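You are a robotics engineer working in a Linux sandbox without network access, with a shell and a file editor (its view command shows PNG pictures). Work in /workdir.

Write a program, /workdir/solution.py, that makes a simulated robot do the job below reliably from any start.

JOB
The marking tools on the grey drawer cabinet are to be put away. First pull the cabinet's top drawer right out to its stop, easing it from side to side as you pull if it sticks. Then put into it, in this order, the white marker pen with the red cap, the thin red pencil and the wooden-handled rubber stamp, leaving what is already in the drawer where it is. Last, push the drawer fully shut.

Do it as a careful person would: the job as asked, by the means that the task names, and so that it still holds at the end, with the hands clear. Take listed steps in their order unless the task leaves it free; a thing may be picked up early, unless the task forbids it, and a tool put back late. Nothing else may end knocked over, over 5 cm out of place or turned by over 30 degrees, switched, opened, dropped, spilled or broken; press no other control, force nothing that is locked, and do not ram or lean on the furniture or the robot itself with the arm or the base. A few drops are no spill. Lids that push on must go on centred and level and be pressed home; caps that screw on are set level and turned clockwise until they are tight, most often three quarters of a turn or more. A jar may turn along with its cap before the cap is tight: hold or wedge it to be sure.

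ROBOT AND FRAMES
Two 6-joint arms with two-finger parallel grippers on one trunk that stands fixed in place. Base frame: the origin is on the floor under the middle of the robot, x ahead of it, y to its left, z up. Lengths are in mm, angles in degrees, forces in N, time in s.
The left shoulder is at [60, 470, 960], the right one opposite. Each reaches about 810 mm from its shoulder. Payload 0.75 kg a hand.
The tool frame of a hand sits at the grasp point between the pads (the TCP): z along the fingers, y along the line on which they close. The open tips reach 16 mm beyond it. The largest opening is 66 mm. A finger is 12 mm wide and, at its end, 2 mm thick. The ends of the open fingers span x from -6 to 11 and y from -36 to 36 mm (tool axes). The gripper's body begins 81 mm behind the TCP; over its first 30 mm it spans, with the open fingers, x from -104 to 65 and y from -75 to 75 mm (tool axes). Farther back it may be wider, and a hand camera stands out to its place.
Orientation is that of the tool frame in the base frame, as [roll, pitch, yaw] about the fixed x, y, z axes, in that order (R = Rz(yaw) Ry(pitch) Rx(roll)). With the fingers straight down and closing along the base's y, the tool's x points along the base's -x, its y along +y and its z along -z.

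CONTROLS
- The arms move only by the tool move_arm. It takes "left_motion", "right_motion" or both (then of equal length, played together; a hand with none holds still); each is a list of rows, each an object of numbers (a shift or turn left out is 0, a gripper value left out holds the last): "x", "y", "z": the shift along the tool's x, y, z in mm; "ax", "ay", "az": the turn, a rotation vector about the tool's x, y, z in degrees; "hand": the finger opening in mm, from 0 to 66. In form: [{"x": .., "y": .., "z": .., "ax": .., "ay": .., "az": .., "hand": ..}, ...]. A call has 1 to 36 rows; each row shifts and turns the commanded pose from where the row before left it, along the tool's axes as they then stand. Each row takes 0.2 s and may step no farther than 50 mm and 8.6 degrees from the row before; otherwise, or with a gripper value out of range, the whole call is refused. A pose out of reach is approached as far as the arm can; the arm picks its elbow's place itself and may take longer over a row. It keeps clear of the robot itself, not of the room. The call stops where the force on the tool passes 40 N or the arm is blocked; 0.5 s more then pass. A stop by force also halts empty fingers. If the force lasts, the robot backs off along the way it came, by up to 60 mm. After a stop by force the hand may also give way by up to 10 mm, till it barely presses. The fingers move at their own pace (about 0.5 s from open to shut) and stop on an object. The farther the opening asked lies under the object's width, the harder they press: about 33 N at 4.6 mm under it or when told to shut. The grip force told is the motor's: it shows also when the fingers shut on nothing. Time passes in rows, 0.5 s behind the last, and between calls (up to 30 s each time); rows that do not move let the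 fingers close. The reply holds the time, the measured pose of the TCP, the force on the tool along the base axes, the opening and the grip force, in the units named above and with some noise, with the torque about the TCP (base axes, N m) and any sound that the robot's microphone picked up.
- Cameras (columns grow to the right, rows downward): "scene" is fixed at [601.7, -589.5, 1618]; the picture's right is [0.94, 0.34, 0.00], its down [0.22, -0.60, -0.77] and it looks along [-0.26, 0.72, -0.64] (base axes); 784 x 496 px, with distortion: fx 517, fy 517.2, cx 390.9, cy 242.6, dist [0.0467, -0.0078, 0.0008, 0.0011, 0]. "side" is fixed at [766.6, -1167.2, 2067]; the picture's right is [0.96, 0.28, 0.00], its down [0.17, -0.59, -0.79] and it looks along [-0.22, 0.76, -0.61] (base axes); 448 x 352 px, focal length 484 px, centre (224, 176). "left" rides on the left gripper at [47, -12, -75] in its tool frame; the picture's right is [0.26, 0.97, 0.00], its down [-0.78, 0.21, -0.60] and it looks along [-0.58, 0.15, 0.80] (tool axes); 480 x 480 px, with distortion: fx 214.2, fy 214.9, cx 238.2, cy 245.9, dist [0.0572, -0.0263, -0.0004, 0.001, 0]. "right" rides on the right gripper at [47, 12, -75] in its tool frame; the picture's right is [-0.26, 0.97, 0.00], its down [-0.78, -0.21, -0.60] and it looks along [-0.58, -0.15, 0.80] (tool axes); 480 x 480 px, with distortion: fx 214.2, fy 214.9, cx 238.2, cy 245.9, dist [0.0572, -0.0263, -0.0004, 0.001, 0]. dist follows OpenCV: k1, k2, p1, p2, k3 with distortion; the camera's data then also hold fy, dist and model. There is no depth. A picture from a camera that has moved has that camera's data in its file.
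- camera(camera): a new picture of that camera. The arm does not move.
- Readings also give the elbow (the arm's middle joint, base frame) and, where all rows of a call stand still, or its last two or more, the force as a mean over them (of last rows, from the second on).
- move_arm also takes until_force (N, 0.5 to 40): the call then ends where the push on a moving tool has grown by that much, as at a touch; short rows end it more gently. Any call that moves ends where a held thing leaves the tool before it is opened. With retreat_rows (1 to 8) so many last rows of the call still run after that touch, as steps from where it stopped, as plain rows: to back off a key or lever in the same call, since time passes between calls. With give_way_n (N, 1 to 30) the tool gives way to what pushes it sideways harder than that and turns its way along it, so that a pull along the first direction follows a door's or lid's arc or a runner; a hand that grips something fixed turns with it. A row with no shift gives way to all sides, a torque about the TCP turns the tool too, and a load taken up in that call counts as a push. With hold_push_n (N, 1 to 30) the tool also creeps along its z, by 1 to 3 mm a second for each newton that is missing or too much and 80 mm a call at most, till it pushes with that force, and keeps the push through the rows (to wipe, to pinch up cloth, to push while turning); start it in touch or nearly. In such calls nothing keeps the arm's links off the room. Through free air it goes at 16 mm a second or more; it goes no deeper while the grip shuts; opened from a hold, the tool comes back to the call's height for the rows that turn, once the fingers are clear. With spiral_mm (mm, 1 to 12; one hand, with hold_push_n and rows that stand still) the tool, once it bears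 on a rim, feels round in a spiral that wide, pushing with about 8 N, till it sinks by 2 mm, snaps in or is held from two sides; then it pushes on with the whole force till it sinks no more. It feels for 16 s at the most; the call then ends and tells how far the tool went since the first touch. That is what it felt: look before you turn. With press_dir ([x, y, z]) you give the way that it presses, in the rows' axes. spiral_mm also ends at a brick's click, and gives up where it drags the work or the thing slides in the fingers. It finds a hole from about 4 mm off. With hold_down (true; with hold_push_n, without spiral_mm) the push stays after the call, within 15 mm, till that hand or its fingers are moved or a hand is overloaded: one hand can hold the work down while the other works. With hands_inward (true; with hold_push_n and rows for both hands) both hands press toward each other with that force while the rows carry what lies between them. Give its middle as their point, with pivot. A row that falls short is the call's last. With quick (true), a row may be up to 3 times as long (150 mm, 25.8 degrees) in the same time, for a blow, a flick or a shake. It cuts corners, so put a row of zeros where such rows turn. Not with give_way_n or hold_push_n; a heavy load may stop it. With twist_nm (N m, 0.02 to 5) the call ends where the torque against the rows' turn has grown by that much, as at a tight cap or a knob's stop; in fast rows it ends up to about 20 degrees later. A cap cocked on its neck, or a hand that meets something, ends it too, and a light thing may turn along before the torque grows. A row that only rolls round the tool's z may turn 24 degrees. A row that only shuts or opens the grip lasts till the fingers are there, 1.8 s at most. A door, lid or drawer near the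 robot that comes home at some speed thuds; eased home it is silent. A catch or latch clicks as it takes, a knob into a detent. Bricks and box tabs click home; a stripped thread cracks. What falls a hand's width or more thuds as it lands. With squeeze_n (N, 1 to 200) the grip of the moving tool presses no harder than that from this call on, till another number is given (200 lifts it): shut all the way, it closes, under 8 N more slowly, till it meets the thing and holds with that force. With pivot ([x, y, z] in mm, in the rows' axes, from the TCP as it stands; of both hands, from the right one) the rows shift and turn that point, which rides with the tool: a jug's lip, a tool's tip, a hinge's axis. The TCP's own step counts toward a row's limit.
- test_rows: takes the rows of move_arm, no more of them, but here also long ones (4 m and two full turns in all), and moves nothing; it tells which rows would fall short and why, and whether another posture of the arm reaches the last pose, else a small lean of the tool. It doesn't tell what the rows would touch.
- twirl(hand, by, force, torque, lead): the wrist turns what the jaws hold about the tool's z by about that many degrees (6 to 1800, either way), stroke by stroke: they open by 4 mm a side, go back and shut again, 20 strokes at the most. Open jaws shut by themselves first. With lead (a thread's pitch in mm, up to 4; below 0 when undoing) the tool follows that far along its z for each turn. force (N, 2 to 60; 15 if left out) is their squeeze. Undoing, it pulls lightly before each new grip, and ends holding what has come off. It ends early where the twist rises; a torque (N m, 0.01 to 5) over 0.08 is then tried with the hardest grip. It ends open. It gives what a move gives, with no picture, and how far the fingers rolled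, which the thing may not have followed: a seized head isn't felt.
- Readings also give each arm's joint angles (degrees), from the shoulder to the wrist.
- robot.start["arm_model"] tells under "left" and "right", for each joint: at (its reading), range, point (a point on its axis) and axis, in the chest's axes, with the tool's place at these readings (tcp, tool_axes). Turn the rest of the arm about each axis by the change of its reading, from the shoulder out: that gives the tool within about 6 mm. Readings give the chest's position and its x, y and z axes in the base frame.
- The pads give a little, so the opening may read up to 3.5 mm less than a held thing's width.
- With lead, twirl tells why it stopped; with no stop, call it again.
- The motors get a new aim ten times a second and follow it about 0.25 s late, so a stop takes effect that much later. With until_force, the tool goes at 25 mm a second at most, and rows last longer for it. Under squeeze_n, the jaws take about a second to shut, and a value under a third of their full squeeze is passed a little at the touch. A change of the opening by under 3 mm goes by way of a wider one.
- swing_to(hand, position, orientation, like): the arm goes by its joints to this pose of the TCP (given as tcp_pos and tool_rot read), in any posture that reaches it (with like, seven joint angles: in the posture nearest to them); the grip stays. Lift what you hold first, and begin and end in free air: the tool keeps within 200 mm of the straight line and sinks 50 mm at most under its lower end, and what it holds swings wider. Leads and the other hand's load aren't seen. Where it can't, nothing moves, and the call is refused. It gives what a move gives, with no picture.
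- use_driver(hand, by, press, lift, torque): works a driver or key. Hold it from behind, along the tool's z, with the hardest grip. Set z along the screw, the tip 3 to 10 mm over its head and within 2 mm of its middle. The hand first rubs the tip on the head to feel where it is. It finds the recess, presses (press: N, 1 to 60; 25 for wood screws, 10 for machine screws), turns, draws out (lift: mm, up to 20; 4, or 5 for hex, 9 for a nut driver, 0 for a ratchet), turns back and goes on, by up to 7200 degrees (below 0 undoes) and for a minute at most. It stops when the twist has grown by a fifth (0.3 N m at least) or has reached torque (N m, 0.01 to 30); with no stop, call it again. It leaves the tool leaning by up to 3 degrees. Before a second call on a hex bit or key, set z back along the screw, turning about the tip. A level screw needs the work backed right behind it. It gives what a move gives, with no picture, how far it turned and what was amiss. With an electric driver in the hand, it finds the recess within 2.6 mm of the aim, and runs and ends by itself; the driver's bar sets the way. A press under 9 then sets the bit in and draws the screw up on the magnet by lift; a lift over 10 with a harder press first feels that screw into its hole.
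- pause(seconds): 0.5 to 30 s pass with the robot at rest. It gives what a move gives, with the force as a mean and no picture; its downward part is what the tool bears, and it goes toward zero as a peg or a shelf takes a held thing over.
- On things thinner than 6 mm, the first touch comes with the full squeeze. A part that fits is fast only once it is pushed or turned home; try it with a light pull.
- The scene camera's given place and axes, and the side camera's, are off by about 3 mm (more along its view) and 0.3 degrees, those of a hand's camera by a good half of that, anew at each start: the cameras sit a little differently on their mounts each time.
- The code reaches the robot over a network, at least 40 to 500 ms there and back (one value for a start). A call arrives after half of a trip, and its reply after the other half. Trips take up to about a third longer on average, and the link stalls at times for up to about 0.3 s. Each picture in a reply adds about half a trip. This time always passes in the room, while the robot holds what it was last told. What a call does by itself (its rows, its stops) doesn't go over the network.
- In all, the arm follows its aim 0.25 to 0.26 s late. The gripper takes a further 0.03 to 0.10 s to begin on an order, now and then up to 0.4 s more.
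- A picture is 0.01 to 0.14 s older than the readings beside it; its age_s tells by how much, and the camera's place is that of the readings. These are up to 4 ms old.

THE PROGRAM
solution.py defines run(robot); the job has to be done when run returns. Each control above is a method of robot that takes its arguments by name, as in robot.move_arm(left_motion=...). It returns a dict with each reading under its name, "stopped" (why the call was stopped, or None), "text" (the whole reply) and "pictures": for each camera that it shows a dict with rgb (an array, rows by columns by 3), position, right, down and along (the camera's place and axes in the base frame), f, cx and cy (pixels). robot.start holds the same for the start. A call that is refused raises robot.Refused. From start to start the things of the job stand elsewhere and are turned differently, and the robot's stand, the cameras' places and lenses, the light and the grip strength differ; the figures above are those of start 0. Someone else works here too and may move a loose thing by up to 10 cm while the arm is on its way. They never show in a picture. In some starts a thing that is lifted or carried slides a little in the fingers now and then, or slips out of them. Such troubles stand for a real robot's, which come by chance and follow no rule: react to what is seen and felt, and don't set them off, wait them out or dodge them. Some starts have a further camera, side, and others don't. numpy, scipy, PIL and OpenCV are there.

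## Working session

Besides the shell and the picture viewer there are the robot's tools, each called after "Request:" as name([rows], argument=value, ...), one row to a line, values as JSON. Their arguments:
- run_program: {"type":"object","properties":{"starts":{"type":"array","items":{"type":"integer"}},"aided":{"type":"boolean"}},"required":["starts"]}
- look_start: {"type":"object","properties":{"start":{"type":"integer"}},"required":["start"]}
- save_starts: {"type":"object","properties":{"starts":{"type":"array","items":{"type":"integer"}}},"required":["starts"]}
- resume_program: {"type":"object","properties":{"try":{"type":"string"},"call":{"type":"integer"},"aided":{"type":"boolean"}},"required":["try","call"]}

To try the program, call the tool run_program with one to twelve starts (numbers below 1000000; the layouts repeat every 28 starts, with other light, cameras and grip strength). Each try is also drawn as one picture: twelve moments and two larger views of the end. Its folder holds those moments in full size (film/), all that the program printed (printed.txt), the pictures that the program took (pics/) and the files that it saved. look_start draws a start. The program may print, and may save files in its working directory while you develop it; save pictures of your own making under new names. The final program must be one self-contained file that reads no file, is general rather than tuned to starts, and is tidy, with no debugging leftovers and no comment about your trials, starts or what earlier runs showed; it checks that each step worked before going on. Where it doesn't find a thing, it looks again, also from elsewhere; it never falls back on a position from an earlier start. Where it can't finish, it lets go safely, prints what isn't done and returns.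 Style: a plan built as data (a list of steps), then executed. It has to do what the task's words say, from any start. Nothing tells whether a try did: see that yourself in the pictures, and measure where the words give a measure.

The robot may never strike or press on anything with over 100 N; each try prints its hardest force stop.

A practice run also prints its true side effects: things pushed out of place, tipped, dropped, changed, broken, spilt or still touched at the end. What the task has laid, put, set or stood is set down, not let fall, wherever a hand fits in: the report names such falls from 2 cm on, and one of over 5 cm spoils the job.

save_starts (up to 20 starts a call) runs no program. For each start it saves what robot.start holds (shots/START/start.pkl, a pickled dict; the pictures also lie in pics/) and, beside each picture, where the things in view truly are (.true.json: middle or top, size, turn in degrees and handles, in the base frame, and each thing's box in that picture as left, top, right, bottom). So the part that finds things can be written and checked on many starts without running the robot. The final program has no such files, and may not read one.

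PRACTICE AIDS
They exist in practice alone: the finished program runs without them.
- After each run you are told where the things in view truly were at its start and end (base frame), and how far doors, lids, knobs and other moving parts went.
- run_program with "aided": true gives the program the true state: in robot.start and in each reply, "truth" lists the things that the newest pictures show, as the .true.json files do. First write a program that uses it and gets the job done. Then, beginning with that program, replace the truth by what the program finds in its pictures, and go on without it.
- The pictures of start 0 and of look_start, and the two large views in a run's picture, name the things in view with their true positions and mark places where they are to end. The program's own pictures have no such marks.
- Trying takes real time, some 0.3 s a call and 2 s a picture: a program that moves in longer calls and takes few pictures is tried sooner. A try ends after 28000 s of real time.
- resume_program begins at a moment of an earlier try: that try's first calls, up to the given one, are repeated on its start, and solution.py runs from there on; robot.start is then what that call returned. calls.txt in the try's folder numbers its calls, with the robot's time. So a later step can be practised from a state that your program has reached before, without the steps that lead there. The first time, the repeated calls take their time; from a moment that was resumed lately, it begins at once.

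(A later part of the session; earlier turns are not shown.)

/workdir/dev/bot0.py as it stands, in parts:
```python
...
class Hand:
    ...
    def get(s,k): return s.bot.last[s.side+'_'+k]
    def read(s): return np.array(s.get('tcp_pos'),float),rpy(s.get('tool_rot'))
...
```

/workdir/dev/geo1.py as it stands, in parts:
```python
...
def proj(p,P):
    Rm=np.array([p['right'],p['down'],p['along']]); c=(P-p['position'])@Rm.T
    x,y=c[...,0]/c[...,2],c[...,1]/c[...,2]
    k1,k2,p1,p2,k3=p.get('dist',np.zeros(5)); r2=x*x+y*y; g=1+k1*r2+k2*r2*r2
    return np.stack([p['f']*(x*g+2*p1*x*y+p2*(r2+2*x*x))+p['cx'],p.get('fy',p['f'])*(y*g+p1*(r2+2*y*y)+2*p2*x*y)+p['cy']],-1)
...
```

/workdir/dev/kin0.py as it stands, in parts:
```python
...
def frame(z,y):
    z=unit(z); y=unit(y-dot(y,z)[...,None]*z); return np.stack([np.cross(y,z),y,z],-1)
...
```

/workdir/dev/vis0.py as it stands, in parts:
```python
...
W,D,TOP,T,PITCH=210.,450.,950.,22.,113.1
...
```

View /workdir/dev/a.png

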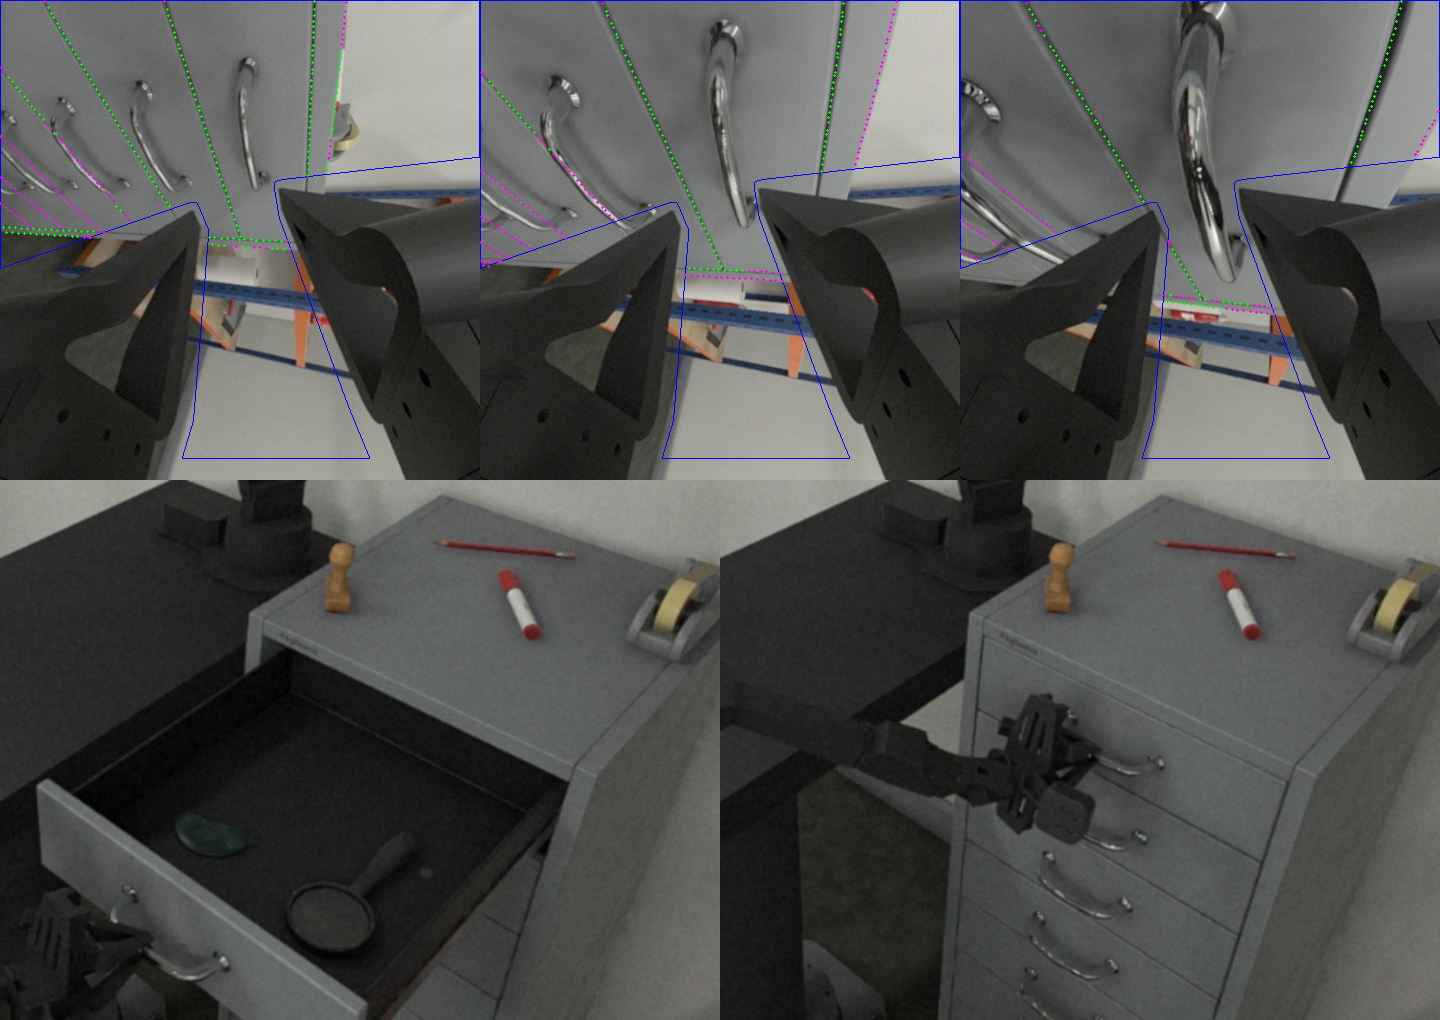

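```bash
cd /workdir; mkdir -p src; cat > src/a_geom.py <<'E'
"""Put the marker, the pencil and the stamp away in the top drawer of the grey cabinet.

The cabinet's edges are the common reference: the fixed cameras find the cabinet, and each hand
camera measures against those edges how far its hand truly is from the arm's readings.
Lengths are in mm, angles in degrees. Cabinet axes: x to the right along its front, y from its
front to its back, z up from the floor.
"""
from dataclasses import dataclass, replace
from itertools import product

import cv2
import numpy as np
from scipy import ndimage
from scipy.spatial.transform import Rotation

# ---------------------------------------------------------------- the cabinet and the tools

HALF_WIDTH, DEPTH, TOP, PANEL = 210.0, 450.0, 950.0, 22.0
FRONT_TOP, DRAWER_PITCH, FRONT_THICK = 929.0, 113.1, 18.0
TRAVEL = 365.0
FLOOR, RIM, INSIDE_HALF, INSIDE_DEPTH = 828.0, 900.0, 170.0, 392.0
BOW_HEIGHT, BOW_HALF, BOW_OUT, BOW_RADIUS = 874.0, 56.0, 41.5, 4.5

UP = np.array([0.0, 0.0, 1.0])


class Trouble(Exception):
    """A step could not be done."""


# ---------------------------------------------------------------- geometry

def unit(v):
    v = np.asarray(v, float)
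    return v / np.linalg.norm(v, axis=-1, keepdims=True)


def dot(a, b):
    return (a * b).sum(-1)


def turn(vector):
    """Rotation matrices for rotation vectors."""
    return Rotation.from_rotvec(np.asarray(vector, float), degrees=True).as_matrix()


def turn_vector(R):
    return Rotation.from_matrix(R).as_rotvec(degrees=True)


def heading(angle):
    a = np.radians(angle)
    return np.stack([np.cos(a), np.sin(a), np.zeros_like(a)], -1)


def tool_axes(z, y):
    """Tool orientations with the fingers along z, closing as nearly as may be along y."""
    z = unit(z)
    y = unit(y - dot(y, z)[..., None] * z)
    return np.stack([np.cross(y, z), y, z], -1)


def inverse(R):
    return np.swapaxes(R, -1, -2)


@dataclass
class Pose:
    """One pose or a stack of them."""
    p: np.ndarray
    R: np.ndarray

    def __getitem__(self, index):
        return Pose(self.p[index], self.R[index])

    def __matmul__(self, other):
        return Pose(self.p + (self.R @ other.p[..., None])[..., 0], self.R @ other.R)

    def inverse(self):
        return Pose(-(inverse(self.R) @ self.p[..., None])[..., 0], inverse(self.R))

    def place(self, points):
        return self.p[..., None, :] + np.asarray(points, float) @ inverse(self.R)

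    def local(self, points):
        return (points - self.p) @ self.R

    def shifted(self, by):
        return Pose(self.p + by, self.R)

    def backed(self, by):
        return Pose(self.p - by * self.R[..., 2], self.R)


BASE = Pose(np.zeros(3), np.eye(3))


class Box:
    def __init__(self, low, high, frame=BASE):
        low, high = np.array(low, float), np.array(high, float)
        self.frame = frame.shifted(frame.R @ (low + high) / 2)
        self.half = (high - low) / 2

    def distance(self, points):
        d = np.abs(self.frame.local(points)) - self.half
        x, y, z = np.moveaxis(d, -1, 0)
        outside = np.maximum(d, 0)
        return np.sqrt(dot(outside, outside)) + np.minimum(np.maximum(np.maximum(x, y), z), 0)

    def hides(self, eye, points):
        eye = self.frame.local(eye)
        ray = self.frame.local(points) - eye
        ray = np.where(np.abs(ray) < 1e-6, 1e-6, ray)
        a, b = (1 - self.half - eye) / ray, (self.half - 1 - eye) / ray
        enter, leave = np.minimum(a, b).max(-1), np.maximum(a, b).min(-1)
        return (enter < leave) & (enter < 1) & (leave > 0)


def clearance(points, boxes):
    """Least distance from each set of points (last but one axis) to the boxes."""
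    return np.min([box.distance(points).min(-1) for box in boxes], 0)


def box_frame(low, high, step=14):
    """Points along the twelve edges of a box."""
    ticks = [np.linspace(a, b, int(np.ceil((b - a) / step)) + 1) for a, b in zip(low, high)]
    grid = np.stack(np.meshgrid(*ticks), -1).reshape(-1, 3)
    return grid[((grid == low) | (grid == high)).sum(1) >= 2]


def bow_point(x):
    """Centre line of the top drawer's handle with the drawer shut."""
    x = np.asarray(x, float)
    y = -BOW_OUT * (1 - np.minimum(np.abs(x) / BOW_HALF, 1) ** 3.2) ** (1 / 2.2)
    return np.stack([x, y, np.full_like(x, BOW_HEIGHT)], -1)


# ---------------------------------------------------------------- the arm and its gripper

JOINT_LOW = np.array([-130.0, 12, 30, -165, 14, -165])
JOINT_HIGH = np.array([130.0, 150, 150, 165, 121, 165])
TIP = 16.0
LINK_RADIUS = 38.0
GRIPPER_BODY = np.vstack([
    box_frame((-20, -75, -104), (25, 75, -76)),
    box_frame((30, -24, -90), (63, 24, -63)),
    box_frame((-106, -28, -138), (-30, 28, -88), 20),
    box_frame((-30, -32, -225), (30, 32, -104), 25)])


def finger_points(opening):
    """Points on both fingers in tool axes; the first half is one finger."""
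    points = []
    for side, back in product((-1, 1), (0, 7, 14, 22, 30, 39, 48, 58, 68, 78, 88)):
        half = 6 + back * 0.33 if back < 75 else 21
        for x, y in product((-half, 0, half), (back * 0.07, min(2 + back * 0.43, 26))):
            points.append((x, side * (opening / 2 + y), TIP - back))
    return np.array(points)


class Linkage:
    """Closed-form kinematics of an arm with its elbow up.

    Its angles: waist, rise of the upper arm, bend of the elbow, roll of the forearm,
    pitch of the wrist and spin of the tool.
    """

    def __init__(self, model, chest):
        shoulder, elbow, wrist = (np.array(model["point"][i], float) for i in (1, 3, 5))
        self.shoulder = chest + shoulder
        self.upper = np.linalg.norm(elbow - shoulder)
        self.fore = np.linalg.norm(wrist - elbow)
        self.hand = np.linalg.norm(np.array(model["tcp"]) - wrist)

    @staticmethod
    def link_axes(waist, rise):
        along = np.stack([np.cos(waist) * np.cos(rise), np.sin(waist) * np.cos(rise), np.sin(rise)], -1)
        across = np.stack([-np.sin(waist), np.cos(waist), np.zeros_like(waist)], -1)
        return along, across, np.cross(across, along)

    def angles(self, pose):
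        y, z = pose.R[..., 1], pose.R[..., 2]
        d = pose.p - self.hand * z - self.shoulder
        span = np.linalg.norm(d, axis=-1)
        waist = np.arctan2(d[..., 1], d[..., 0])
        a, b = self.upper, self.fore
        rise = np.arcsin(d[..., 2] / span) + np.arccos(np.clip((a * a + span ** 2 - b * b) / (2 * a * span), -1, 1))
        bend = np.arccos(np.clip((span ** 2 - a * a - b * b) / (2 * a * b), -1, 1))
        along, across, under = self.link_axes(waist, rise - bend)
        pitch = np.arccos(np.clip(dot(z, along), -1, 1))
        roll = np.arctan2(-dot(z, across), dot(z, under))
        hinge = across * np.cos(roll)[..., None] + under * np.sin(roll)[..., None]
        spin = np.arctan2(dot(np.cross(hinge, y), z), dot(hinge, y))
        return np.degrees(np.stack([waist, rise, bend, roll, pitch, spin], -1))

    def forward(self, angles):
        """The tool's pose, and points along the middle of the links."""
        q = np.moveaxis(np.radians(angles), -1, 0)
        cos, sin = np.cos(q)[..., None], np.sin(q)[..., None]
        elbow = self.shoulder + self.upper * self.link_axes(q[0], q[1])[0]
        along, across, under = self.link_axes(q[0], q[1] - q[2])
        wrist = elbow + self.fore * along
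        hinge = across * cos[3] + under * sin[3]
        z = along * cos[4] + np.cross(hinge, along) * sin[4]
        y = hinge * cos[5] + np.cross(z, hinge) * sin[5]
        t = np.linspace(0, 1, 9)[:, None]
        links = np.concatenate([self.shoulder + (elbow - self.shoulder)[..., None, :] * t[3:],
                                elbow[..., None, :] + (wrist - elbow)[..., None, :] * t], -2)
        return Pose(wrist + self.hand * z, np.stack([np.cross(y, z), y, z], -1)), links

    def slack(self, pose):
        """Degrees left to the nearest joint limit; below zero, the pose is out of reach."""
        q = self.angles(pose)
        return np.minimum(q - JOINT_LOW, JOINT_HIGH - q).min(-1)

    def clearance(self, pose, points, boxes):
        """Least distance from the links and from these points of the tool to the boxes."""
        links = self.forward(self.angles(pose))[1]
        return np.minimum(clearance(pose.place(points), boxes), clearance(links, boxes) - LINK_RADIUS)

E
cat > src/b_view.py <<'E'

# ---------------------------------------------------------------- pictures

class View:
    """A picture with its camera; `seen` marks the pixels that the robot itself doesn't cover."""

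    def __init__(self, picture):
        self.rgb = np.asarray(picture["rgb"])
        u, _, vt = np.linalg.svd(np.column_stack([picture["right"], picture["down"], picture["along"]]))
        self.pose = Pose(np.array(picture["position"], float), u @ vt)
        self.lens = np.array([[picture["f"], 0, picture["cx"]],
                              [0, picture.get("fy", picture["f"]), picture["cy"]], [0, 0, 1.0]])
        self.dist = np.array(picture.get("dist", np.zeros(5)), float)
        self.grey = np.log(self.rgb.astype(np.float32).mean(2) + 12)
        self.seen = np.ones(self.grey.shape, np.uint8)

    def project(self, points):
        c = self.pose.local(np.asarray(points, float))
        depth = np.maximum(c[..., 2], 1e-3)
        x, y = c[..., 0] / depth, c[..., 1] / depth
        k1, k2, p1, p2, k3 = self.dist
        r2 = np.minimum(x * x + y * y, 2.6)
        gain = 1 + r2 * (k1 + r2 * (k2 + r2 * k3))
        xc, yc = np.clip(x, -2, 2), np.clip(y, -2, 2)
        u = x * gain + 2 * p1 * xc * yc + p2 * (r2 + 2 * xc * xc)
        v = y * gain + 2 * p2 * xc * yc + p1 * (r2 + 2 * yc * yc)
        return np.stack([u, v], -1) * np.diag(self.lens)[:2] + self.lens[:2, 2]

    def on_level(self, pixels, height):
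        """Where the rays through these pixels meet a level plane (NaN where they don't)."""
        flat = cv2.undistortPoints(np.asarray(pixels, float).reshape(-1, 1, 2), self.lens, self.dist)[:, 0]
        rays = np.column_stack([flat, np.ones(len(flat))]) @ self.pose.R.T
        reach = (height - self.pose.p[2]) / rays[:, 2]
        return self.pose.p + rays * np.where(reach > 0, reach, np.nan)[:, None]

    @staticmethod
    def sample(image, pixels):
        return ndimage.map_coordinates(image, [pixels[..., 1], pixels[..., 0]], order=1)

    def warp(self, image, points):
        """The image as it falls on a two-dimensional grid of points."""
        pixels = np.clip(self.project(points), -1e4, 1e4).astype(np.float32)
        return cv2.remap(image, pixels[..., 0], pixels[..., 1], cv2.INTER_LINEAR)

    def cover(self, points, rim=3):
        hull = cv2.convexHull(np.clip(self.project(points), -3000, 3000).astype(np.int32))
        cv2.fillConvexPoly(self.seen, hull, 0)
        cv2.polylines(self.seen, [hull], True, 0, 2 * rim + 1)


def nudged(pose, change, pivot):
    """The pose shifted by change[:3] and turned by change[3:] about the pivot."""
    R = turn(change[3:])
    return Pose(pivot + R @ (pose.p - pivot) + change[:3], R @ pose.R)


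# ---------------------------------------------------------------- matching the cabinet's edges

STEP, SEAM, CREASE = range(3)


@dataclass
class Edge:
    start: tuple
    end: tuple
    kind: int
    face: tuple = None
    slides: bool = False


def cabinet_edges(out):
    """The edges that show with the top drawer pulled out by `out`, in cabinet axes."""
    w, inner, front, top = HALF_WIDTH, HALF_WIDTH - PANEL, (0, -1, 0), (0, 0, 1)
    edges = [Edge((-w, DEPTH, TOP), (w, DEPTH, TOP), STEP), Edge((-w, 0, TOP), (w, 0, TOP), CREASE)]
    is_shut = out < 3
    for s in (-1, 1):
        seam_top = TOP if is_shut else FRONT_TOP - DRAWER_PITCH
        edges += [Edge((s * w, 0, TOP), (s * w, DEPTH, TOP), CREASE),
                  Edge((s * inner, 0, TOP), (s * inner, DEPTH, TOP), SEAM, top),
                  Edge((s * w, 0, TOP), (s * w, 0, 30), CREASE),
                  Edge((s * (inner - 0.8), 0, seam_top), (s * (inner - 0.8), 0, 30), SEAM, front)]
    for k in range(0 if is_shut else 2, 5):
        z = FRONT_TOP - k * DRAWER_PITCH
        edges.append(Edge((-inner, 0, z), (inner, 0, z), SEAM, front))
    if out > 40:
        x, high, low = inner - 2, FRONT_TOP - 2, FRONT_TOP - DRAWER_PITCH + 1
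        back = FRONT_THICK - out
        edges += [Edge((-inner, 0, TOP - PANEL), (inner, 0, TOP - PANEL), STEP, front),
                  Edge((-x, back, high), (x, back, high), STEP, top, True),
                  Edge((-x, -out, high), (x, -out, high), CREASE, None, True),
                  Edge((-x, -out, low), (x, -out, low), STEP, front, True)]
        edges += [Edge((s * x, -out, high), (s * x, -out, low), CREASE, front, True) for s in (-1, 1)]
    return edges


def cabinet_solids(cabinet, out):
    inner, low = HALF_WIDTH - PANEL - 2, FRONT_TOP - DRAWER_PITCH + 1
    return [Box((-HALF_WIDTH, 0, 0), (HALF_WIDTH, DEPTH, TOP), cabinet),
            Box((-inner, -out, low), (inner, FRONT_THICK - out, FRONT_TOP - 2), cabinet),
            Box((-inner + 6, -out, low), (inner - 6, FRONT_THICK, RIM), cabinet)]


def edge_samples(view, cabinet, out, gap):
    """Visible points on the edges, about `gap` pixels apart: place, direction, kind, slides."""
    solids = cabinet_solids(cabinet, out)
    rows = [np.zeros((0, 8))]
    for edge in cabinet_edges(out):
        start, end = cabinet.place([edge.start, edge.end])
        length = np.linalg.norm(end - start)
        along = (end - start) / length
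        points = start + np.outer(np.arange(5, length - 4, 1.5), along)
        pixels = view.project(points)
        visible = view.sample(view.seen, pixels) > 0
        for solid in solids:
            visible &= ~solid.hides(view.pose.p, points)
        if edge.face is not None:
            visible &= unit(view.pose.p - points) @ (cabinet.R @ edge.face) > 0.17
        if visible.sum() < 2:
            continue
        steps = np.minimum(np.linalg.norm(np.diff(pixels[visible], axis=0), axis=1), gap)
        points = points[visible][np.unique(np.r_[0, np.cumsum(steps)] // gap, return_index=True)[1]]
        rows.append(np.column_stack([points, np.tile([*along, edge.kind, edge.slides], (len(points), 1))]))
    rows = np.vstack(rows)
    return rows[:, :3], rows[:, 3:6], rows[:, 6].astype(int), rows[:, 7]


def edge_strength(view, points, along, kinds, reach):
    """For each edge point: its normal in the picture, and the edge's strength over the grain
    at every half pixel up to `reach` pixels to either side."""
    pixels = view.project(points)
    tangent = unit(view.project(points + along * 0.5) - pixels + 1e-9)
    normal = tangent[:, ::-1] * [1, -1]
    across = np.arange(-reach - 6, reach + 6.1, 0.5)
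    at = (pixels[:, None, None] + across[:, None, None] * normal[:, None, None]
          + np.linspace(-4, 4, 7)[:, None] * tangent[:, None, None])
    profile = ndimage.gaussian_filter1d(view.sample(view.grey, at).mean(2), 1.0, axis=1)
    valid = ndimage.minimum_filter1d(view.sample(view.seen, at[:, :, 3]), 17, axis=1) > 0
    side = {k: np.roll(profile, -k, 1) for k in (-8, -5, -2, 2, 5, 8)}
    near, far = side[2] - side[-2], side[5] + side[8] - side[-5] - side[-8]
    step = np.where(near * far > 0, np.minimum(np.abs(near), 0.6 * np.abs(far)), 0)
    seam = 1.5 * np.maximum(np.minimum(side[5], side[-5]) - profile, 0)
    ridge = 1.5 * np.maximum(profile - np.maximum(side[5], side[-5]), 0)
    strength = np.choose(kinds[:, None], [step, seam, np.maximum(step, ridge)]) * valid
    grain = max(np.median(np.abs(near)[valid]) if valid.any() else 1.0, 0.004)
    return normal, (strength / grain)[:, 12:-12]


def edge_motion(view, points, normal, pivot, slide):
    """Pixels that each edge point moves across its edge per unit of the camera's shift and turn
    and of the drawer's slide."""
    moves = [-e + 0 * points for e in np.eye(3)]
    moves += [-np.cross(np.radians(e), points - pivot) for e in np.eye(3)] + [slide]
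    pixels = view.project(points)
    return np.column_stack([dot(view.project(points + 0.05 * m) - pixels, normal) / 0.05 for m in moves])


def search_alignment(strength, motion, now, prior, spread, rng):
    """Random search, from coarse to fine, for the change that lays most edges on strong ones."""
    reach = (strength.shape[1] - 1) / 4
    merit = strength ** 2 / (strength ** 2 + 25)
    merit -= 0.5 * merit.mean(1, keepdims=True)
    tries = now + rng.normal(size=(6000, len(now))) * prior * spread
    tries[0] = now
    doubt = np.linalg.norm(motion * prior * spread, axis=1).mean()
    for blur in (b for b in (6, 4, 2.8, 2, 1.4, 1, 0.7) if b <= max(doubt / 2.5, 1)):
        soft = ndimage.gaussian_filter1d(ndimage.maximum_filter1d(merit, int(blur * 2) | 1, axis=1), blur * 1.5, axis=1)
        soft[:, [0, -1]] = 0
        scatter = np.linalg.inv(4 * motion.T @ motion / len(motion) / blur ** 2 + np.diag(12 / (prior * spread) ** 2))
        for _ in range(2):
            bins = np.clip(np.rint(((tries - now) @ motion.T + reach) * 2).astype(int), 0, soft.shape[1] - 1)
            score = soft[np.arange(len(soft)), bins].sum(1) - ((tries / prior) ** 2).sum(1)
            best = tries[np.argsort(-score)[:60]]
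            noise = rng.normal(size=(1800, len(now))) @ np.linalg.cholesky(scatter).T
            tries = np.vstack([best, np.repeat(best, 30, 0) + noise])
    return best[0]


def nearest_peaks(strength, window):
    """Offset in pixels and height of the strength's peak next to each edge point."""
    offsets = np.arange(strength.shape[1]) / 2 - (strength.shape[1] - 1) / 4
    rows, last = np.arange(len(strength)), len(offsets) - 2
    k = np.argmax(strength * np.exp(-(offsets / window) ** 2 / 2), 1).clip(1, last)
    k = (k - 1 + np.argmax([strength[rows, k + i] for i in (-1, 0, 1)], 0)).clip(1, last)
    a, b, c = (strength[rows, k + i] for i in (-1, 0, 1))
    return offsets[k] + 0.5 * np.clip(0.5 * (a - c) / np.minimum(a - 2 * b + c, -1e-6), -1, 1), b


@dataclass
class Fit:
    change: np.ndarray      # shift and turn of the camera about the pivot, slide of the drawer
    doubt: np.ndarray       # their covariance
    matched: int
    share: float
    drawer_share: float


def align(view, cabinet, out, pivot, prior):
    """Move the view's camera (and the drawer) till the cabinet's edges lie on the picture's."""
    prior, origin, change = np.array(prior, float), view.pose, np.zeros(7)
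    rng = np.random.default_rng(0)
    for spread, window in ((1, 0), (0.25, 0), (0, 3), (0, 2.5), (0, 2), (0, 2)):
        view.pose = nudged(origin, change[:6], pivot)
        slid = out + change[6] if out > 40 else out
        points, along, kinds, slides = edge_samples(view, cabinet, slid, 9 if spread else 6)
        if len(points) < 12:
            view.pose = origin
            return Fit(np.zeros(7), np.diag(prior ** 2), 0, 0.0, 0.0)
        normal, strength = edge_strength(view, points, along, kinds, int(8 + 36 * spread) if spread else 4)
        motion = edge_motion(view, points, normal, pivot, -np.outer(slides, cabinet.R[:, 1]))
        if spread:
            change = search_alignment(strength, motion, change, prior, spread, rng)
            continue
        offset, peak = nearest_peaks(strength, window)
        trust, step = peak ** 2 / (peak ** 2 + 25) * (peak > 2.5), np.zeros(7)
        for _ in range(4):
            weight = trust / (1 + ((offset - motion @ step) / (0.35 * window)) ** 2) ** 2 / 1.5 ** 2
            information = (motion.T * weight) @ motion + np.diag(prior ** -2)
            step = np.linalg.solve(information, motion.T @ (weight * offset) - change / prior ** 2)
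        change = change + step
    view.pose = nudged(origin, change[:6], pivot)
    matched = (trust > 0.3) & (np.abs(offset - motion @ step) < 1.2)
    view.debug = (view.project(points), matched)  #DEV
    return Fit(change, np.linalg.inv(information), int(matched.sum()), matched.mean(),
               (matched * slides).sum() / max(slides.sum(), 10))


def cabinet_guesses(view, shoulders, count=5):
    """Likely poses of the cabinet, from straight lines that form its top and its drawer gaps."""
    contrast = np.clip((view.grey - np.log(20)) * 130, 0, 255).astype(np.uint8)
    lines = cv2.createLineSegmentDetector(quant=1.2).detect(contrast)[0]
    if lines is None:
        return []
    lines = lines.reshape(-1, 2, 2)
    lines = lines[np.linalg.norm(lines[:, 0] - lines[:, 1], axis=1) > 10]
    levels = [TOP] + [FRONT_TOP - k * DRAWER_PITCH for k in range(4)]
    ends = [np.nan_to_num(view.on_level(lines, z), nan=1e5).reshape(-1, 2, 3) for z in levels]
    cell, size = 6.0, 500
    wide, deep = round(HALF_WIDTH / cell), round(DEPTH / cell)
    x, y = np.meshgrid(*[(np.arange(size) - size // 2) * cell] * 2)
    guesses = []
    for yaw in np.arange(0, 360, 2.5):
        R = turn(UP * yaw)

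        def run(level, axis, length):
            local = ends[level] @ R
            d = np.abs(local[:, 1] - local[:, 0])
            aligned = (d[:, 1 - axis] < 0.06 * d[:, axis] + 2) & (np.abs(local).max((1, 2)) < 3000)
            drawn = np.zeros((size, size), np.uint8)
            cv2.polylines(drawn, list(np.rint(local[aligned, :, :2] / cell + size // 2).astype(np.int32)), False, 1, 2)
            return cv2.blur(drawn.astype(np.float32), (length, 1) if axis == 0 else (1, length))

        across, sides = run(0, 0, 2 * wide), np.roll(run(0, 1, deep), -deep // 2, 0)
        score = across + np.roll(across, -deep, 0) + np.roll(sides, wide, 1) + np.roll(sides, -wide, 1)
        score += 0.4 * sum(run(level, 0, 2 * wide - 8) for level in range(1, 5)) * (y > view.pose.p @ R[:, 1])
        local = shoulders @ R
        score *= (y + DEPTH > local[:, 1].max() + 80) & (np.min([np.hypot(x - s[0], y - s[1]) for s in local], 0) < 900)
        best = np.unravel_index(np.argmax(score), score.shape)
        guesses.append((score[best], Pose(R @ [x[best], y[best], 0], R)))
    chosen = []
    for _, pose in sorted(guesses, key=lambda guess: -guess[0]):
        if all(np.linalg.norm(pose.p - other.p) > 40 for other in chosen):
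            chosen.append(pose)
    return chosen[:count]


def fit_cabinet(view, guess):
    """The upright cabinet near the guess that suits the view best, and how well it does."""
    origin = view.pose
    middle = guess.place([(0, DEPTH / 2, TOP)])[0]
    fit = align(view, guess, 0, middle, (12, 12, 3, 0.3, 0.3, 2, 1))
    moved, view.pose = origin @ view.pose.inverse() @ guess, origin
    middle = moved.place([(0, DEPTH / 2, TOP)])[0]
    R = turn(UP * np.degrees(np.arctan2(moved.R[1, 0], moved.R[0, 0])))
    return Pose((middle - R[:, 1] * DEPTH / 2) * [1, 1, 0], R), fit

E
cat > dev/common.py <<'E'
import sys,glob,json,pickle,time
exec(''.join(open(f).read() for f in sorted(glob.glob('/workdir/src/[a-y]_*.py'))))
np.set_printoptions(precision=1,suppress=True,linewidth=200)
def start(s): return pickle.load(open(f'/workdir/shots/{s}/start.pkl','rb'))
def truth(s):
    return {t['name']:t for f in glob.glob(f'/workdir/shots/{s}/pics/*.true.json') for t in json.load(open(f))['things']}
def cab_of(t):
    o=unit(t['axis']); H=np.array(t['handles'][0])
    return Pose(np.array([H[0],H[1],0])-(41.5+t['now'])*o,np.column_stack([np.cross(-o,UP),-o,UP]))
def true_cab(s): return cab_of(truth(s)['top decal cabinet drawer'])
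def gam(im,g=.7): return (255*(im/255.)**g).astype(np.uint8)
def draw(v,sc=1,g=.75):
    im=gam(cv2.resize(v.rgb,None,fx=sc,fy=sc),g)
    cs,_=cv2.findContours(cv2.resize(v.seen,None,fx=sc,fy=sc),cv2.RETR_LIST,cv2.CHAIN_APPROX_NONE); cv2.drawContours(im,cs,-1,(0,0,255),1)
    for p,g in zip(*getattr(v,'debug',([],[]))):
        cv2.circle(im,tuple(int(x) for x in np.rint((np.clip(p,-999,9999)+.5)*sc-.5)),1,(0,255,0) if g else (255,0,255),-1)
    return im
def grid(ims,n,name='dev/a.png'):
    h=max(i.shape[0] for i in ims); w=max(i.shape[1] for i in ims)
    ims=[np.pad(i,((0,h-i.shape[0]),(0,w-i.shape[1]),(0,0))) for i in ims]
    while len(ims)%n: ims.append(ims[0]*0)
    cv2.imwrite('/workdir/'+name,np.vstack([np.hstack(ims[i:i+n]) for i in range(0,len(ims),n)])[...,::-1])
E
cat > dev/t5.py <<'E'
exec(open('/workdir/dev/common.py').read())
SH=np.array([[60,470,960.],[60,-470,960]])
for s in map(int,sys.argv[1:]):
    d=start(s); C=true_cab(s); o=f'{s:3d}'
    for c in ('scene','side'):
        if c not in d['pictures']: continue
        t=time.time(); v=View(d['pictures'][c]); r=[(i,*fit_cabinet(v,g)) for i,g in enumerate(cabinet_guesses(v,SH))]
        r.sort(key=lambda x:-x[2].matched*x[2].share); i,p,f=r[0]
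        oth=[x for x in r if np.linalg.norm(x[1].p-p.p)>15]
        o+=f' | {c} #{i} {(p.p-C.p)[:2]} {turn_vector(C.R.T@p.R)[2]:.1f} m{f.matched} {f.share:.2f} 2nd {oth[0][2].matched} {oth[0][2].share:.2f} {time.time()-t:.0f}s'
    print(o)
E
python3 dev/t5.py $(seq 0 27)
```

```text
  0 | scene #0 [-3.2  0.2] 0.1 m348 0.80 2nd 91 0.57 6s | side #0 [ 325.4 -190.7] -93.3 m69 0.56 2nd 52 0.62 4s
  1 | scene #2 [ -2.4 -14.2] -0.1 m112 0.49 2nd 63 0.48 4s | side #0 [  0.4 -58.1] -0.1 m83 0.48 2nd 43 0.90 4s
  2 | scene #2 [ -33.7 -819.3] 135.1 m115 0.58 2nd 97 0.50 5s | side #0 [0.2 3.3] 0.0 m281 0.85 2nd 72 0.81 4s
  3 | scene #0 [-3.8  3.6] 0.2 m443 0.88 2nd 115 0.38 6s | side #0 [-1.2  4.9] 0.1 m153 0.64 2nd 56 0.38 3s
  4 | scene #0 [0.1 0.6] -0.0 m435 0.90 2nd 105 0.34 4s | side #0 [ 421.7 -804. ] 148.9 m70 0.56 2nd 62 0.43 4s
  5 | scene #0 [-2.7 -1. ] -0.1 m427 0.88 2nd 113 0.45 5s | side #0 [-754.4  307.4] 97.9 m50 0.55 2nd 55 0.41 3s
  6 | scene #0 [ 4.8 -1.8] -0.2 m414 0.92 2nd 92 0.62 5s | side #0 [-1.5  0.8] -0.0 m176 0.67 2nd 58 0.85 4s
  7 | scene #0 [ 0.  -0.4] 0.2 m431 0.88 2nd 109 0.35 4s | side #0 [0.7 8.3] 0.2 m169 0.58 2nd 61 0.38 5s
  8 | scene #0 [-15.6  -0.9] 0.7 m337 0.81 2nd 97 0.82 6s | side #0 [ 2.7 -0.3] 0.1 m135 0.46 2nd 48 0.62 4s
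  9 | scene #0 [ 0.5 -5.4] -0.4 m165 0.43 2nd 61 0.31 5s | side #4 [1.9 0.8] 0.0 m97 0.62 2nd 76 0.34 4s
 10 | scene #1 [-1.7 10.1] -0.2 m351 0.80 2nd 118 0.40 5s | side #0 [-3.4 -1. ] -0.1 m163 0.55 2nd 49 0.49 4s
 11 | scene #0 [ 4.8 -6.2] -0.1 m393 0.83 2nd 121 0.40 4s | side #0 [4.9 1. ] -0.1 m153 0.59 2nd 49 0.78 3s
 12 | scene #0 [-1.9  0.9] -0.0 m445 0.96 2nd 84 0.65 4s | side #0 [ 0.4 -2.5] 0.1 m155 0.57 2nd 70 0.42 3s
 13 | scene #0 [ 4.9 -0.6] -0.2 m288 0.69 2nd 108 0.43 4s | side #0 [-2.5  1.6] 0.1 m224 0.75 2nd 42 0.67 4s
 14 | scene #0 [-4.2  2.7] -0.1 m368 0.83 2nd 128 0.52 4s | side #0 [-6.1 -2.6] 0.1 m153 0.57 2nd 78 0.58 4s
 15 | scene #0 [-5.5  3.4] 0.2 m454 0.90 2nd 167 0.57 4s | side #1 [-487.1 -432.9] 127.7 m55 0.71 2nd 79 0.49 3s
 16 | scene #0 [-0.4  0.6] 0.1 m312 0.72 2nd 92 0.42 4s | side #3 [0.6 4.6] -0.1 m127 0.52 2nd 41 0.55 4s
 17 | scene #0 [-2.2 -0.2] -0.2 m300 0.80 2nd 50 0.54 5s | side #0 [ 1.5 -1.1] -0.3 m265 0.81 2nd 54 0.48 4s
 18 | scene #0 [-4. -4.] 0.3 m348 0.66 2nd 90 0.39 5s | side #1 [ 0.1 -2.7] -0.1 m112 0.97 2nd 60 0.28 4s
 19 | scene #0 [ 2.4 -3.2] -0.2 m379 0.87 2nd 91 0.65 6s | side #0 [-6.6  6.9] -0.0 m132 0.55 2nd 58 0.44 4s
 20 | scene #0 [1.8 1.5] 0.0 m329 0.78 2nd 79 0.50 4s | side #1 [-4. -1.] -0.0 m127 0.53 2nd 65 0.55 3s
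 21 | scene #0 [-4.   0.2] 0.0 m307 0.74 2nd 89 0.77 4s | side #0 [ 265.4 -226.4] -86.3 m66 0.50 2nd 66 0.43 3s
 22 | scene #0 [0.7 7. ] -0.1 m445 0.93 2nd 123 0.37 5s | side #0 [-7.2 11.8] 0.4 m196 0.74 2nd 68 0.54 3s
 23 | scene #0 [2.6 1.8] -0.2 m417 0.89 2nd 122 0.45 4s | side #0 [-0.5 -6.2] 0.2 m116 0.43 2nd 49 0.28 3s
 24 | scene #0 [-0.9  8.9] 0.0 m413 0.87 2nd 107 0.36 4s | side #4 [1.  9.5] -0.2 m156 0.53 2nd 56 0.53 3s
 25 | scene #0 [7.5 4.8] -0.6 m306 0.76 2nd 86 0.61 3s | side #0 [-4.3 -5.1] -0.0 m115 0.92 2nd 62 0.48 3s
 26 | scene #0 [-3.3  4.5] 0.1 m451 0.90 2nd 111 0.36 4s | side #4 [-5.2 11.3] -0.1 m142 0.51 2nd 58 0.33 3s
 27 | scene #0 [ 7.1 -2.1] -0.3 m314 0.78 2nd 99 0.40 3s | side #4 [-1.3 -1. ] 0.1 m103 0.43 2nd 50 0.38 3s
```

```bash
cd /workdir; python3 - <<'E'
s=open('src/b_view.py').read()
s=s.replace('''def cabinet_guesses(view, shoulders, count=5):''','''def cabinet_guesses(view, shoulders, count=4):''')
s=s.replace('''    lines = lines[np.linalg.norm(lines[:, 0] - lines[:, 1], axis=1) > 10]
''','''    long = np.linalg.norm(lines[:, 0] - lines[:, 1], axis=1) > 10
    lines = lines[long & (view.sample(view.seen, lines.mean(1)) > 0)]
    skew, thickness = (0.06, 2) if view.pivot is None else (0.13, 5)
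''')
s=s.replace("< 0.06 * d[:, axis] + 2)","< skew * d[:, axis] + 2)").replace('''            cv2.polylines(drawn, list(np.rint(local[aligned, :, :2] / cell + size // 2).astype(np.int32)), False, 1, 2)
''','''            cells = np.rint(local[aligned, :, :2] / cell + size // 2).astype(np.int32)
            cv2.polylines(drawn, list(cells), False, 1, thickness)
''')
s=s.replace('''        self.seen = np.ones(self.grey.shape, np.uint8)
''','''        self.seen = np.ones(self.grey.shape, np.uint8)
        self.pivot = None       # the grasp point, if a hand carries the camera
''')
i=s.index('def fit_cabinet')
s=s[:i]+'''def fit_cabinet(view, guess):
    """The upright cabinet near the guess that suits the view best, and how well it does."""
    origin = view.pose
    if view.pivot is None:
        fit = align(view, guess, 0, guess.place([(0, DEPTH / 2, TOP)])[0], (14, 14, 3, 0.3, 0.3, 2.2, 1))
    else:
        fit = align(view, guess, 0, view.pivot, (14, 14, 5, 2.5, 2.5, 3.5, 1))
    moved, view.pose = origin @ view.pose.inverse() @ guess, origin
    middle = moved.place([(0, DEPTH / 2, TOP)])[0]
    R = turn(UP * np.degrees(np.arctan2(moved.R[1, 0], moved.R[0, 0])))
    return Pose((middle - R[:, 1] * DEPTH / 2) * [1, 1, 0], R), fit


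def locate_cabinet(views, shoulders):
    """The pose of the cabinet that all views agree on best, and the evidence for it."""
    best = (None, 0.0)
    for source in views:
        for guess in cabinet_guesses(source, shoulders):
            guess, fit = fit_cabinet(source, guess)
            if fit.share < 0.35 or (best[0] is not None and np.linalg.norm(guess.p - best[0].p) < 8):
                continue
            fits = [fit_cabinet(view, guess) for view in views]
            merits = np.array([fit.matched * fit.share ** 2 for _, fit in fits])
            steady = merits * [1 if view.pivot is None else 0.15 for view in views]
            if merits.sum() > best[1]:
                best = (fits[np.argmax(steady)][0], merits.sum())
    return best

'''
open('src/b_view.py','w').write(s)
E
cat >> dev/common.py <<'E'
def rpose(d,side): return Pose(np.array(d[side+'_tcp_pos'],float),Rotation.from_euler('xyz',d[side+'_tool_rot'],degrees=True).as_matrix())
_d=start(0); LK={s:Linkage(_d['arm_model'][s],np.array([0,0,960.])) for s in ('left','right')}
def mkview(d,c):
    v=View(d['pictures'][c])
    if c in LK:
        P=rpose(d,c); v.pivot=P.p
        for f in np.split(P.place(finger_points(d[c+'_gripper_width'])),2): v.cover(f,5)
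        v.seen[-20:]=0
    else:
        cube=np.array(list(product((-1,1),repeat=3)))*26
        for s in LK:
            P=rpose(d,s); links=LK[s].forward(LK[s].angles(P))[1]
            for a,b in ((LK[s].shoulder,links[5]),(links[5],links[-1])): v.cover(np.vstack([a+cube,b+cube]))
            v.cover(P.place(np.vstack([GRIPPER_BODY,finger_points(66)])))
    return v
E
cat > dev/t5.py <<'E'
exec(open('/workdir/dev/common.py').read())
SH=np.array([[60,470,960.],[60,-470,960]])
cams=sys.argv[1].split(',')
for s in map(int,sys.argv[2:]):
    d=start(s); C=true_cab(s); t=time.time()
    p,m=locate_cabinet([mkview(d,c) for c in cams if c in d['pictures']],SH)
    print(f'{s}: {(p.p-C.p)[:2]} {turn_vector(C.R.T@p.R)[2]:.1f} m{m:.0f} {time.time()-t:.0f}s' if p else f'{s}: none',end=' | ')
print()
E
(OMP_NUM_THREADS=1 python3 dev/t5.py scene,left $(seq 0 27) > dev/o1.txt 2>&1 & OMP_NUM_THREADS=1 python3 dev/t5.py left $(seq 0 27) > dev/o2.txt 2>&1; OMP_NUM_THREADS=1 python3 dev/t5.py scene,side,left 1 2 9 > dev/o3.txt 2>&1; wait); cat dev/o1.txt dev/o2.txt dev/o3.txt
```

```text
0: [-3.1  0. ] 0.1 m303 14s | 1: [ -2.3 -14.2] -0.1 m60 10s | 2: [1.3 0.7] -0.0 m52 10s | 3: [-3.8  3.3] 0.2 m437 10s | 4: [0.1 0.5] -0.0 m452 9s | 5: [-2.7 -1.6] -0.2 m334 11s | 6: [ 4.8 -1.8] -0.2 m429 10s | 7: [ 0.1 -0.6] 0.2 m402 8s | 8: [-15.4  -1.4] 0.6 m313 10s | 9: [ 0.6 -5.6] -0.3 m85 8s | 10: [-1.7  9.9] -0.2 m340 9s | 11: [ 4.8 -6.3] -0.1 m344 10s | 12: [-1.9  0.8] -0.0 m535 11s | 13: [ 4.9 -0.7] -0.2 m242 14s | 14: [-4.1  2.6] -0.1 m335 12s | 15: [-5.5  3.4] 0.2 m484 9s | 16: [-0.3  0.4] 0.2 m260 10s | 17: [-2.2 -0.2] -0.2 m342 8s | 18: [-3.9 -4.1] 0.4 m246 10s | 19: [ 2.4 -3.2] -0.2 m312 9s | 20: [1.8 1.4] -0.0 m279 10s | 21: [-4.1  0.3] 0.0 m250 9s | 22: [0.8 7. ] -0.1 m445 11s | 23: [2.5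 1.8] -0.2 m425 13s | 24: [-0.9  8.8] 0.0 m417 12s | 25: [7.7 5.4] -0.7 m237 8s | 26: [-3.2  4.3] 0.1 m468 9s | 27: [ 7.1 -2.6] -0.3 m273 10s | 
0: [ -9.5 -15.6] -0.8 m86 6s | 1: [-220.5  223.9] -87.7 m25 4s | 2: [ 9.6 -8.7] -0.5 m38 4s | 3: [ -8.3 -24.2] -3.4 m94 4s | 4: [-9.1  8.4] -1.7 m100 4s | 5: [ -5.1 -43.5] -5.5 m28 4s | 6: [ -1.9 -14.6] -0.9 m79 4s | 7: [ -9.9 -23.3] -1.9 m69 4s | 8: [ -3.1 -10.6] 0.9 m90 4s | 9: [-12.5   2.1] 1.6 m53 4s | 10: [10.8 11.5] 1.8 m97 4s | 11: [-198.7  206. ] -90.9 m19 5s | 12: [10.2  2.4] 2.5 m123 4s | 13: [  1.7 -10.3] 0.4 m100 4s | 14: [-189.1  195.7] 93.7 m111 4s | 15: [-4.2  0.9] 1.9 m113 3s | 16: [-6.6  4.2] 1.2 m86 3s | 17: [-9.6 -2.4] 0.9 m148 4s | 18: [-15.7  70.1] -2.3 m47 4s | 19: none | 20: [  3.3 -22.4] 1.6 m35 4s | 21: [-5.6 -1.8] -0.1 m82 4s | 22: [ -6.5 -32.7] -4.5 m62 3s | 23: [10.2 12.6] 0.7 m99 4s | 24: [-13.1 -11.6] 2.4 m84 4s | 25: [8.  2.7] -0.7 m71 3s | 26: [-1.5  4.2] 0.2 m101 4s | 27: [ -3.7 -29.4] -3.6 m81 4s | 
1: [ 0.4 -2.8] -0.1 m107 15s | 2: [0.3 3.4] 0.0 m229 19s | 9: [ 0.6 -5.6] -0.3 m113 15s | 
```

```bash
cd /workdir; cat > dev/t6.py <<'E'
exec(open('/workdir/dev/common.py').read())
ims=[]
def al(s,c):
    v=mkview(start(s),c); align(v,true_cab(s),0,v.pivot if c=='left' else v.pose.p,(5,5,5,2.8,2.8,2.8,1) if c=='left' else (3,3,3,.3,.3,.3,1)); return v
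for name,h,L in (('marker pen',9,[(1,'left'),(20,'left'),(4,'left'),(3,'scene')]),('pencil',4,[(2,'left'),(12,'left'),(13,'left'),(18,'scene')])):
    for s,c in L:
        v=al(s,c); t=truth(s)[name]; F=Pose(np.array([*t['centre'][:2],950+h]),turn(UP*t['yaw']))
        x,y=np.meshgrid(np.arange(-100,100,.3333),np.arange(20,-20,-.3333)); im=v.warp(v.rgb,F.place(np.stack([x,y,0*x],-1).reshape(-1,3)).reshape(*x.shape,3))
        for k in range(0,600,30): im[:8 if k!=300 else 20,k]=(0,255,0)
        ims.append(gam(im))
A=np.hstack([np.vstack(ims[:4]),np.vstack(ims[4:])])
ims=[]
for s,c in [(3,'scene'),(2,'scene'),(22,'scene'),(0,'left'),(12,'left')]:
    v=al(s,c); t=truth(s)['rubber stamp']; F=Pose(np.array([*t['centre'][:2],950]),turn(UP*t['yaw']))
    ray=unit(F.p+UP*40-v.pose.p); a=unit(np.cross(ray,UP)); b=np.cross(a,ray)
    x,y=np.meshgrid(np.arange(-40,40,.3333)[:240],np.arange(55,-55,-.3333)); im=gam(v.warp(v.rgb,F.p+UP*40+x[...,None]*a+y[...,None]*b))
    def pt(P):
        r=P-v.pose.p; P=v.pose.p+r*((F.p+UP*40-v.pose.p)@ray)/(r@ray)-F.p-UP*40; return int((P@a+40)*3),int((55-P@b)*3)
    for z in (0,18):
        for q in product((-30,30),(-15,15)): cv2.circle(im,pt(F.place([(*q,z)])[0]),2,(0,255,0),-1)
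    cv2.circle(im,pt(F.p+UP*63),int(14*3*np.linalg.norm(F.p+UP*40-v.pose.p)/np.linalg.norm(F.p+UP*63-v.pose.p)),(0,255,255),1)
    ims.append(im)
B=np.hstack(ims); grid([A[:,:1200],B],1)
for s in (0,3,5,7,9,13,17,19):
    v=al(s,'scene'); T=truth(s); C=true_cab(s); lg=np.log(v.rgb.astype(float)+6); f=np.stack([lg[...,0]-lg[...,1],lg[...,1]-lg[...,2],lg.mean(2)],-1)
    g=lambda P:np.array([np.median(v.sample(f[...,k],v.project(np.array(P,float)))) for k in range(3)])
    bg=g(C.place([(x,y,950) for x in range(-200,200,20) for y in range(10,440,20)]))
    F=lambda n,h:Pose(np.array([*T[n]['centre'][:2],950+h]),turn(UP*T[n]['yaw']))
    o=[g(F('marker pen',9).place([(x,0,0) for x in r]))-bg for r in (range(-60,-30),range(-15,15),range(30,60))]+[g(F('pencil',4).place([(x,0,0) for x in range(-50,50)]))-bg,g(F('rubber stamp',63).place([(x,y,0) for x in (-5,5) for y in(-5,5)]))-bg]
    print(s,np.round(bg*10),*[np.round(x*10) for x in o])
E
python3 dev/t6.py
```

```text
0 [-0. -0. 47.] [0. 0. 5.] [0. 0. 5.] [ 9.  1. -5.] [ 7.  0. -5.] [3. 4. 2.]
3 [ 0.  0. 46.] [0. 0. 7.] [0. 0. 7.] [7. 0. 1.] [ 8.  1. -8.] [3. 4. 1.]
5 [ 1.  1. 44.] [0. 0. 5.] [0. 0. 6.] [10.  1. -4.] [ 7.  1. -5.] [3. 4. 0.]
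7 [ 1.  1. 46.] [0. 0. 6.] [0. 0. 6.] [10.  0. -3.] [ 8.  1. -8.] [3. 4. 0.]
9 [-1. -1. 47.] [0. 0. 6.] [0. 0. 5.] [ 9.  1. -4.] [ 7.  0. -6.] [ 3.  4. -1.]
13 [ 0.  0. 47.] [0. 0. 5.] [0. 0. 6.] [10.  1. -4.] [ 8.  1. -5.] [3. 5. 1.]
17 [-1. -1. 45.] [1. 0. 5.] [0. 0. 6.] [ 9.  1. -3.] [ 6.  0. -6.] [3. 4. 2.]
19 [-0.  0. 45.] [0. 0. 7.] [0. 0. 7.] [ 8.  0. -0.] [ 7.  0. -3.] [3. 5. 2.]
```

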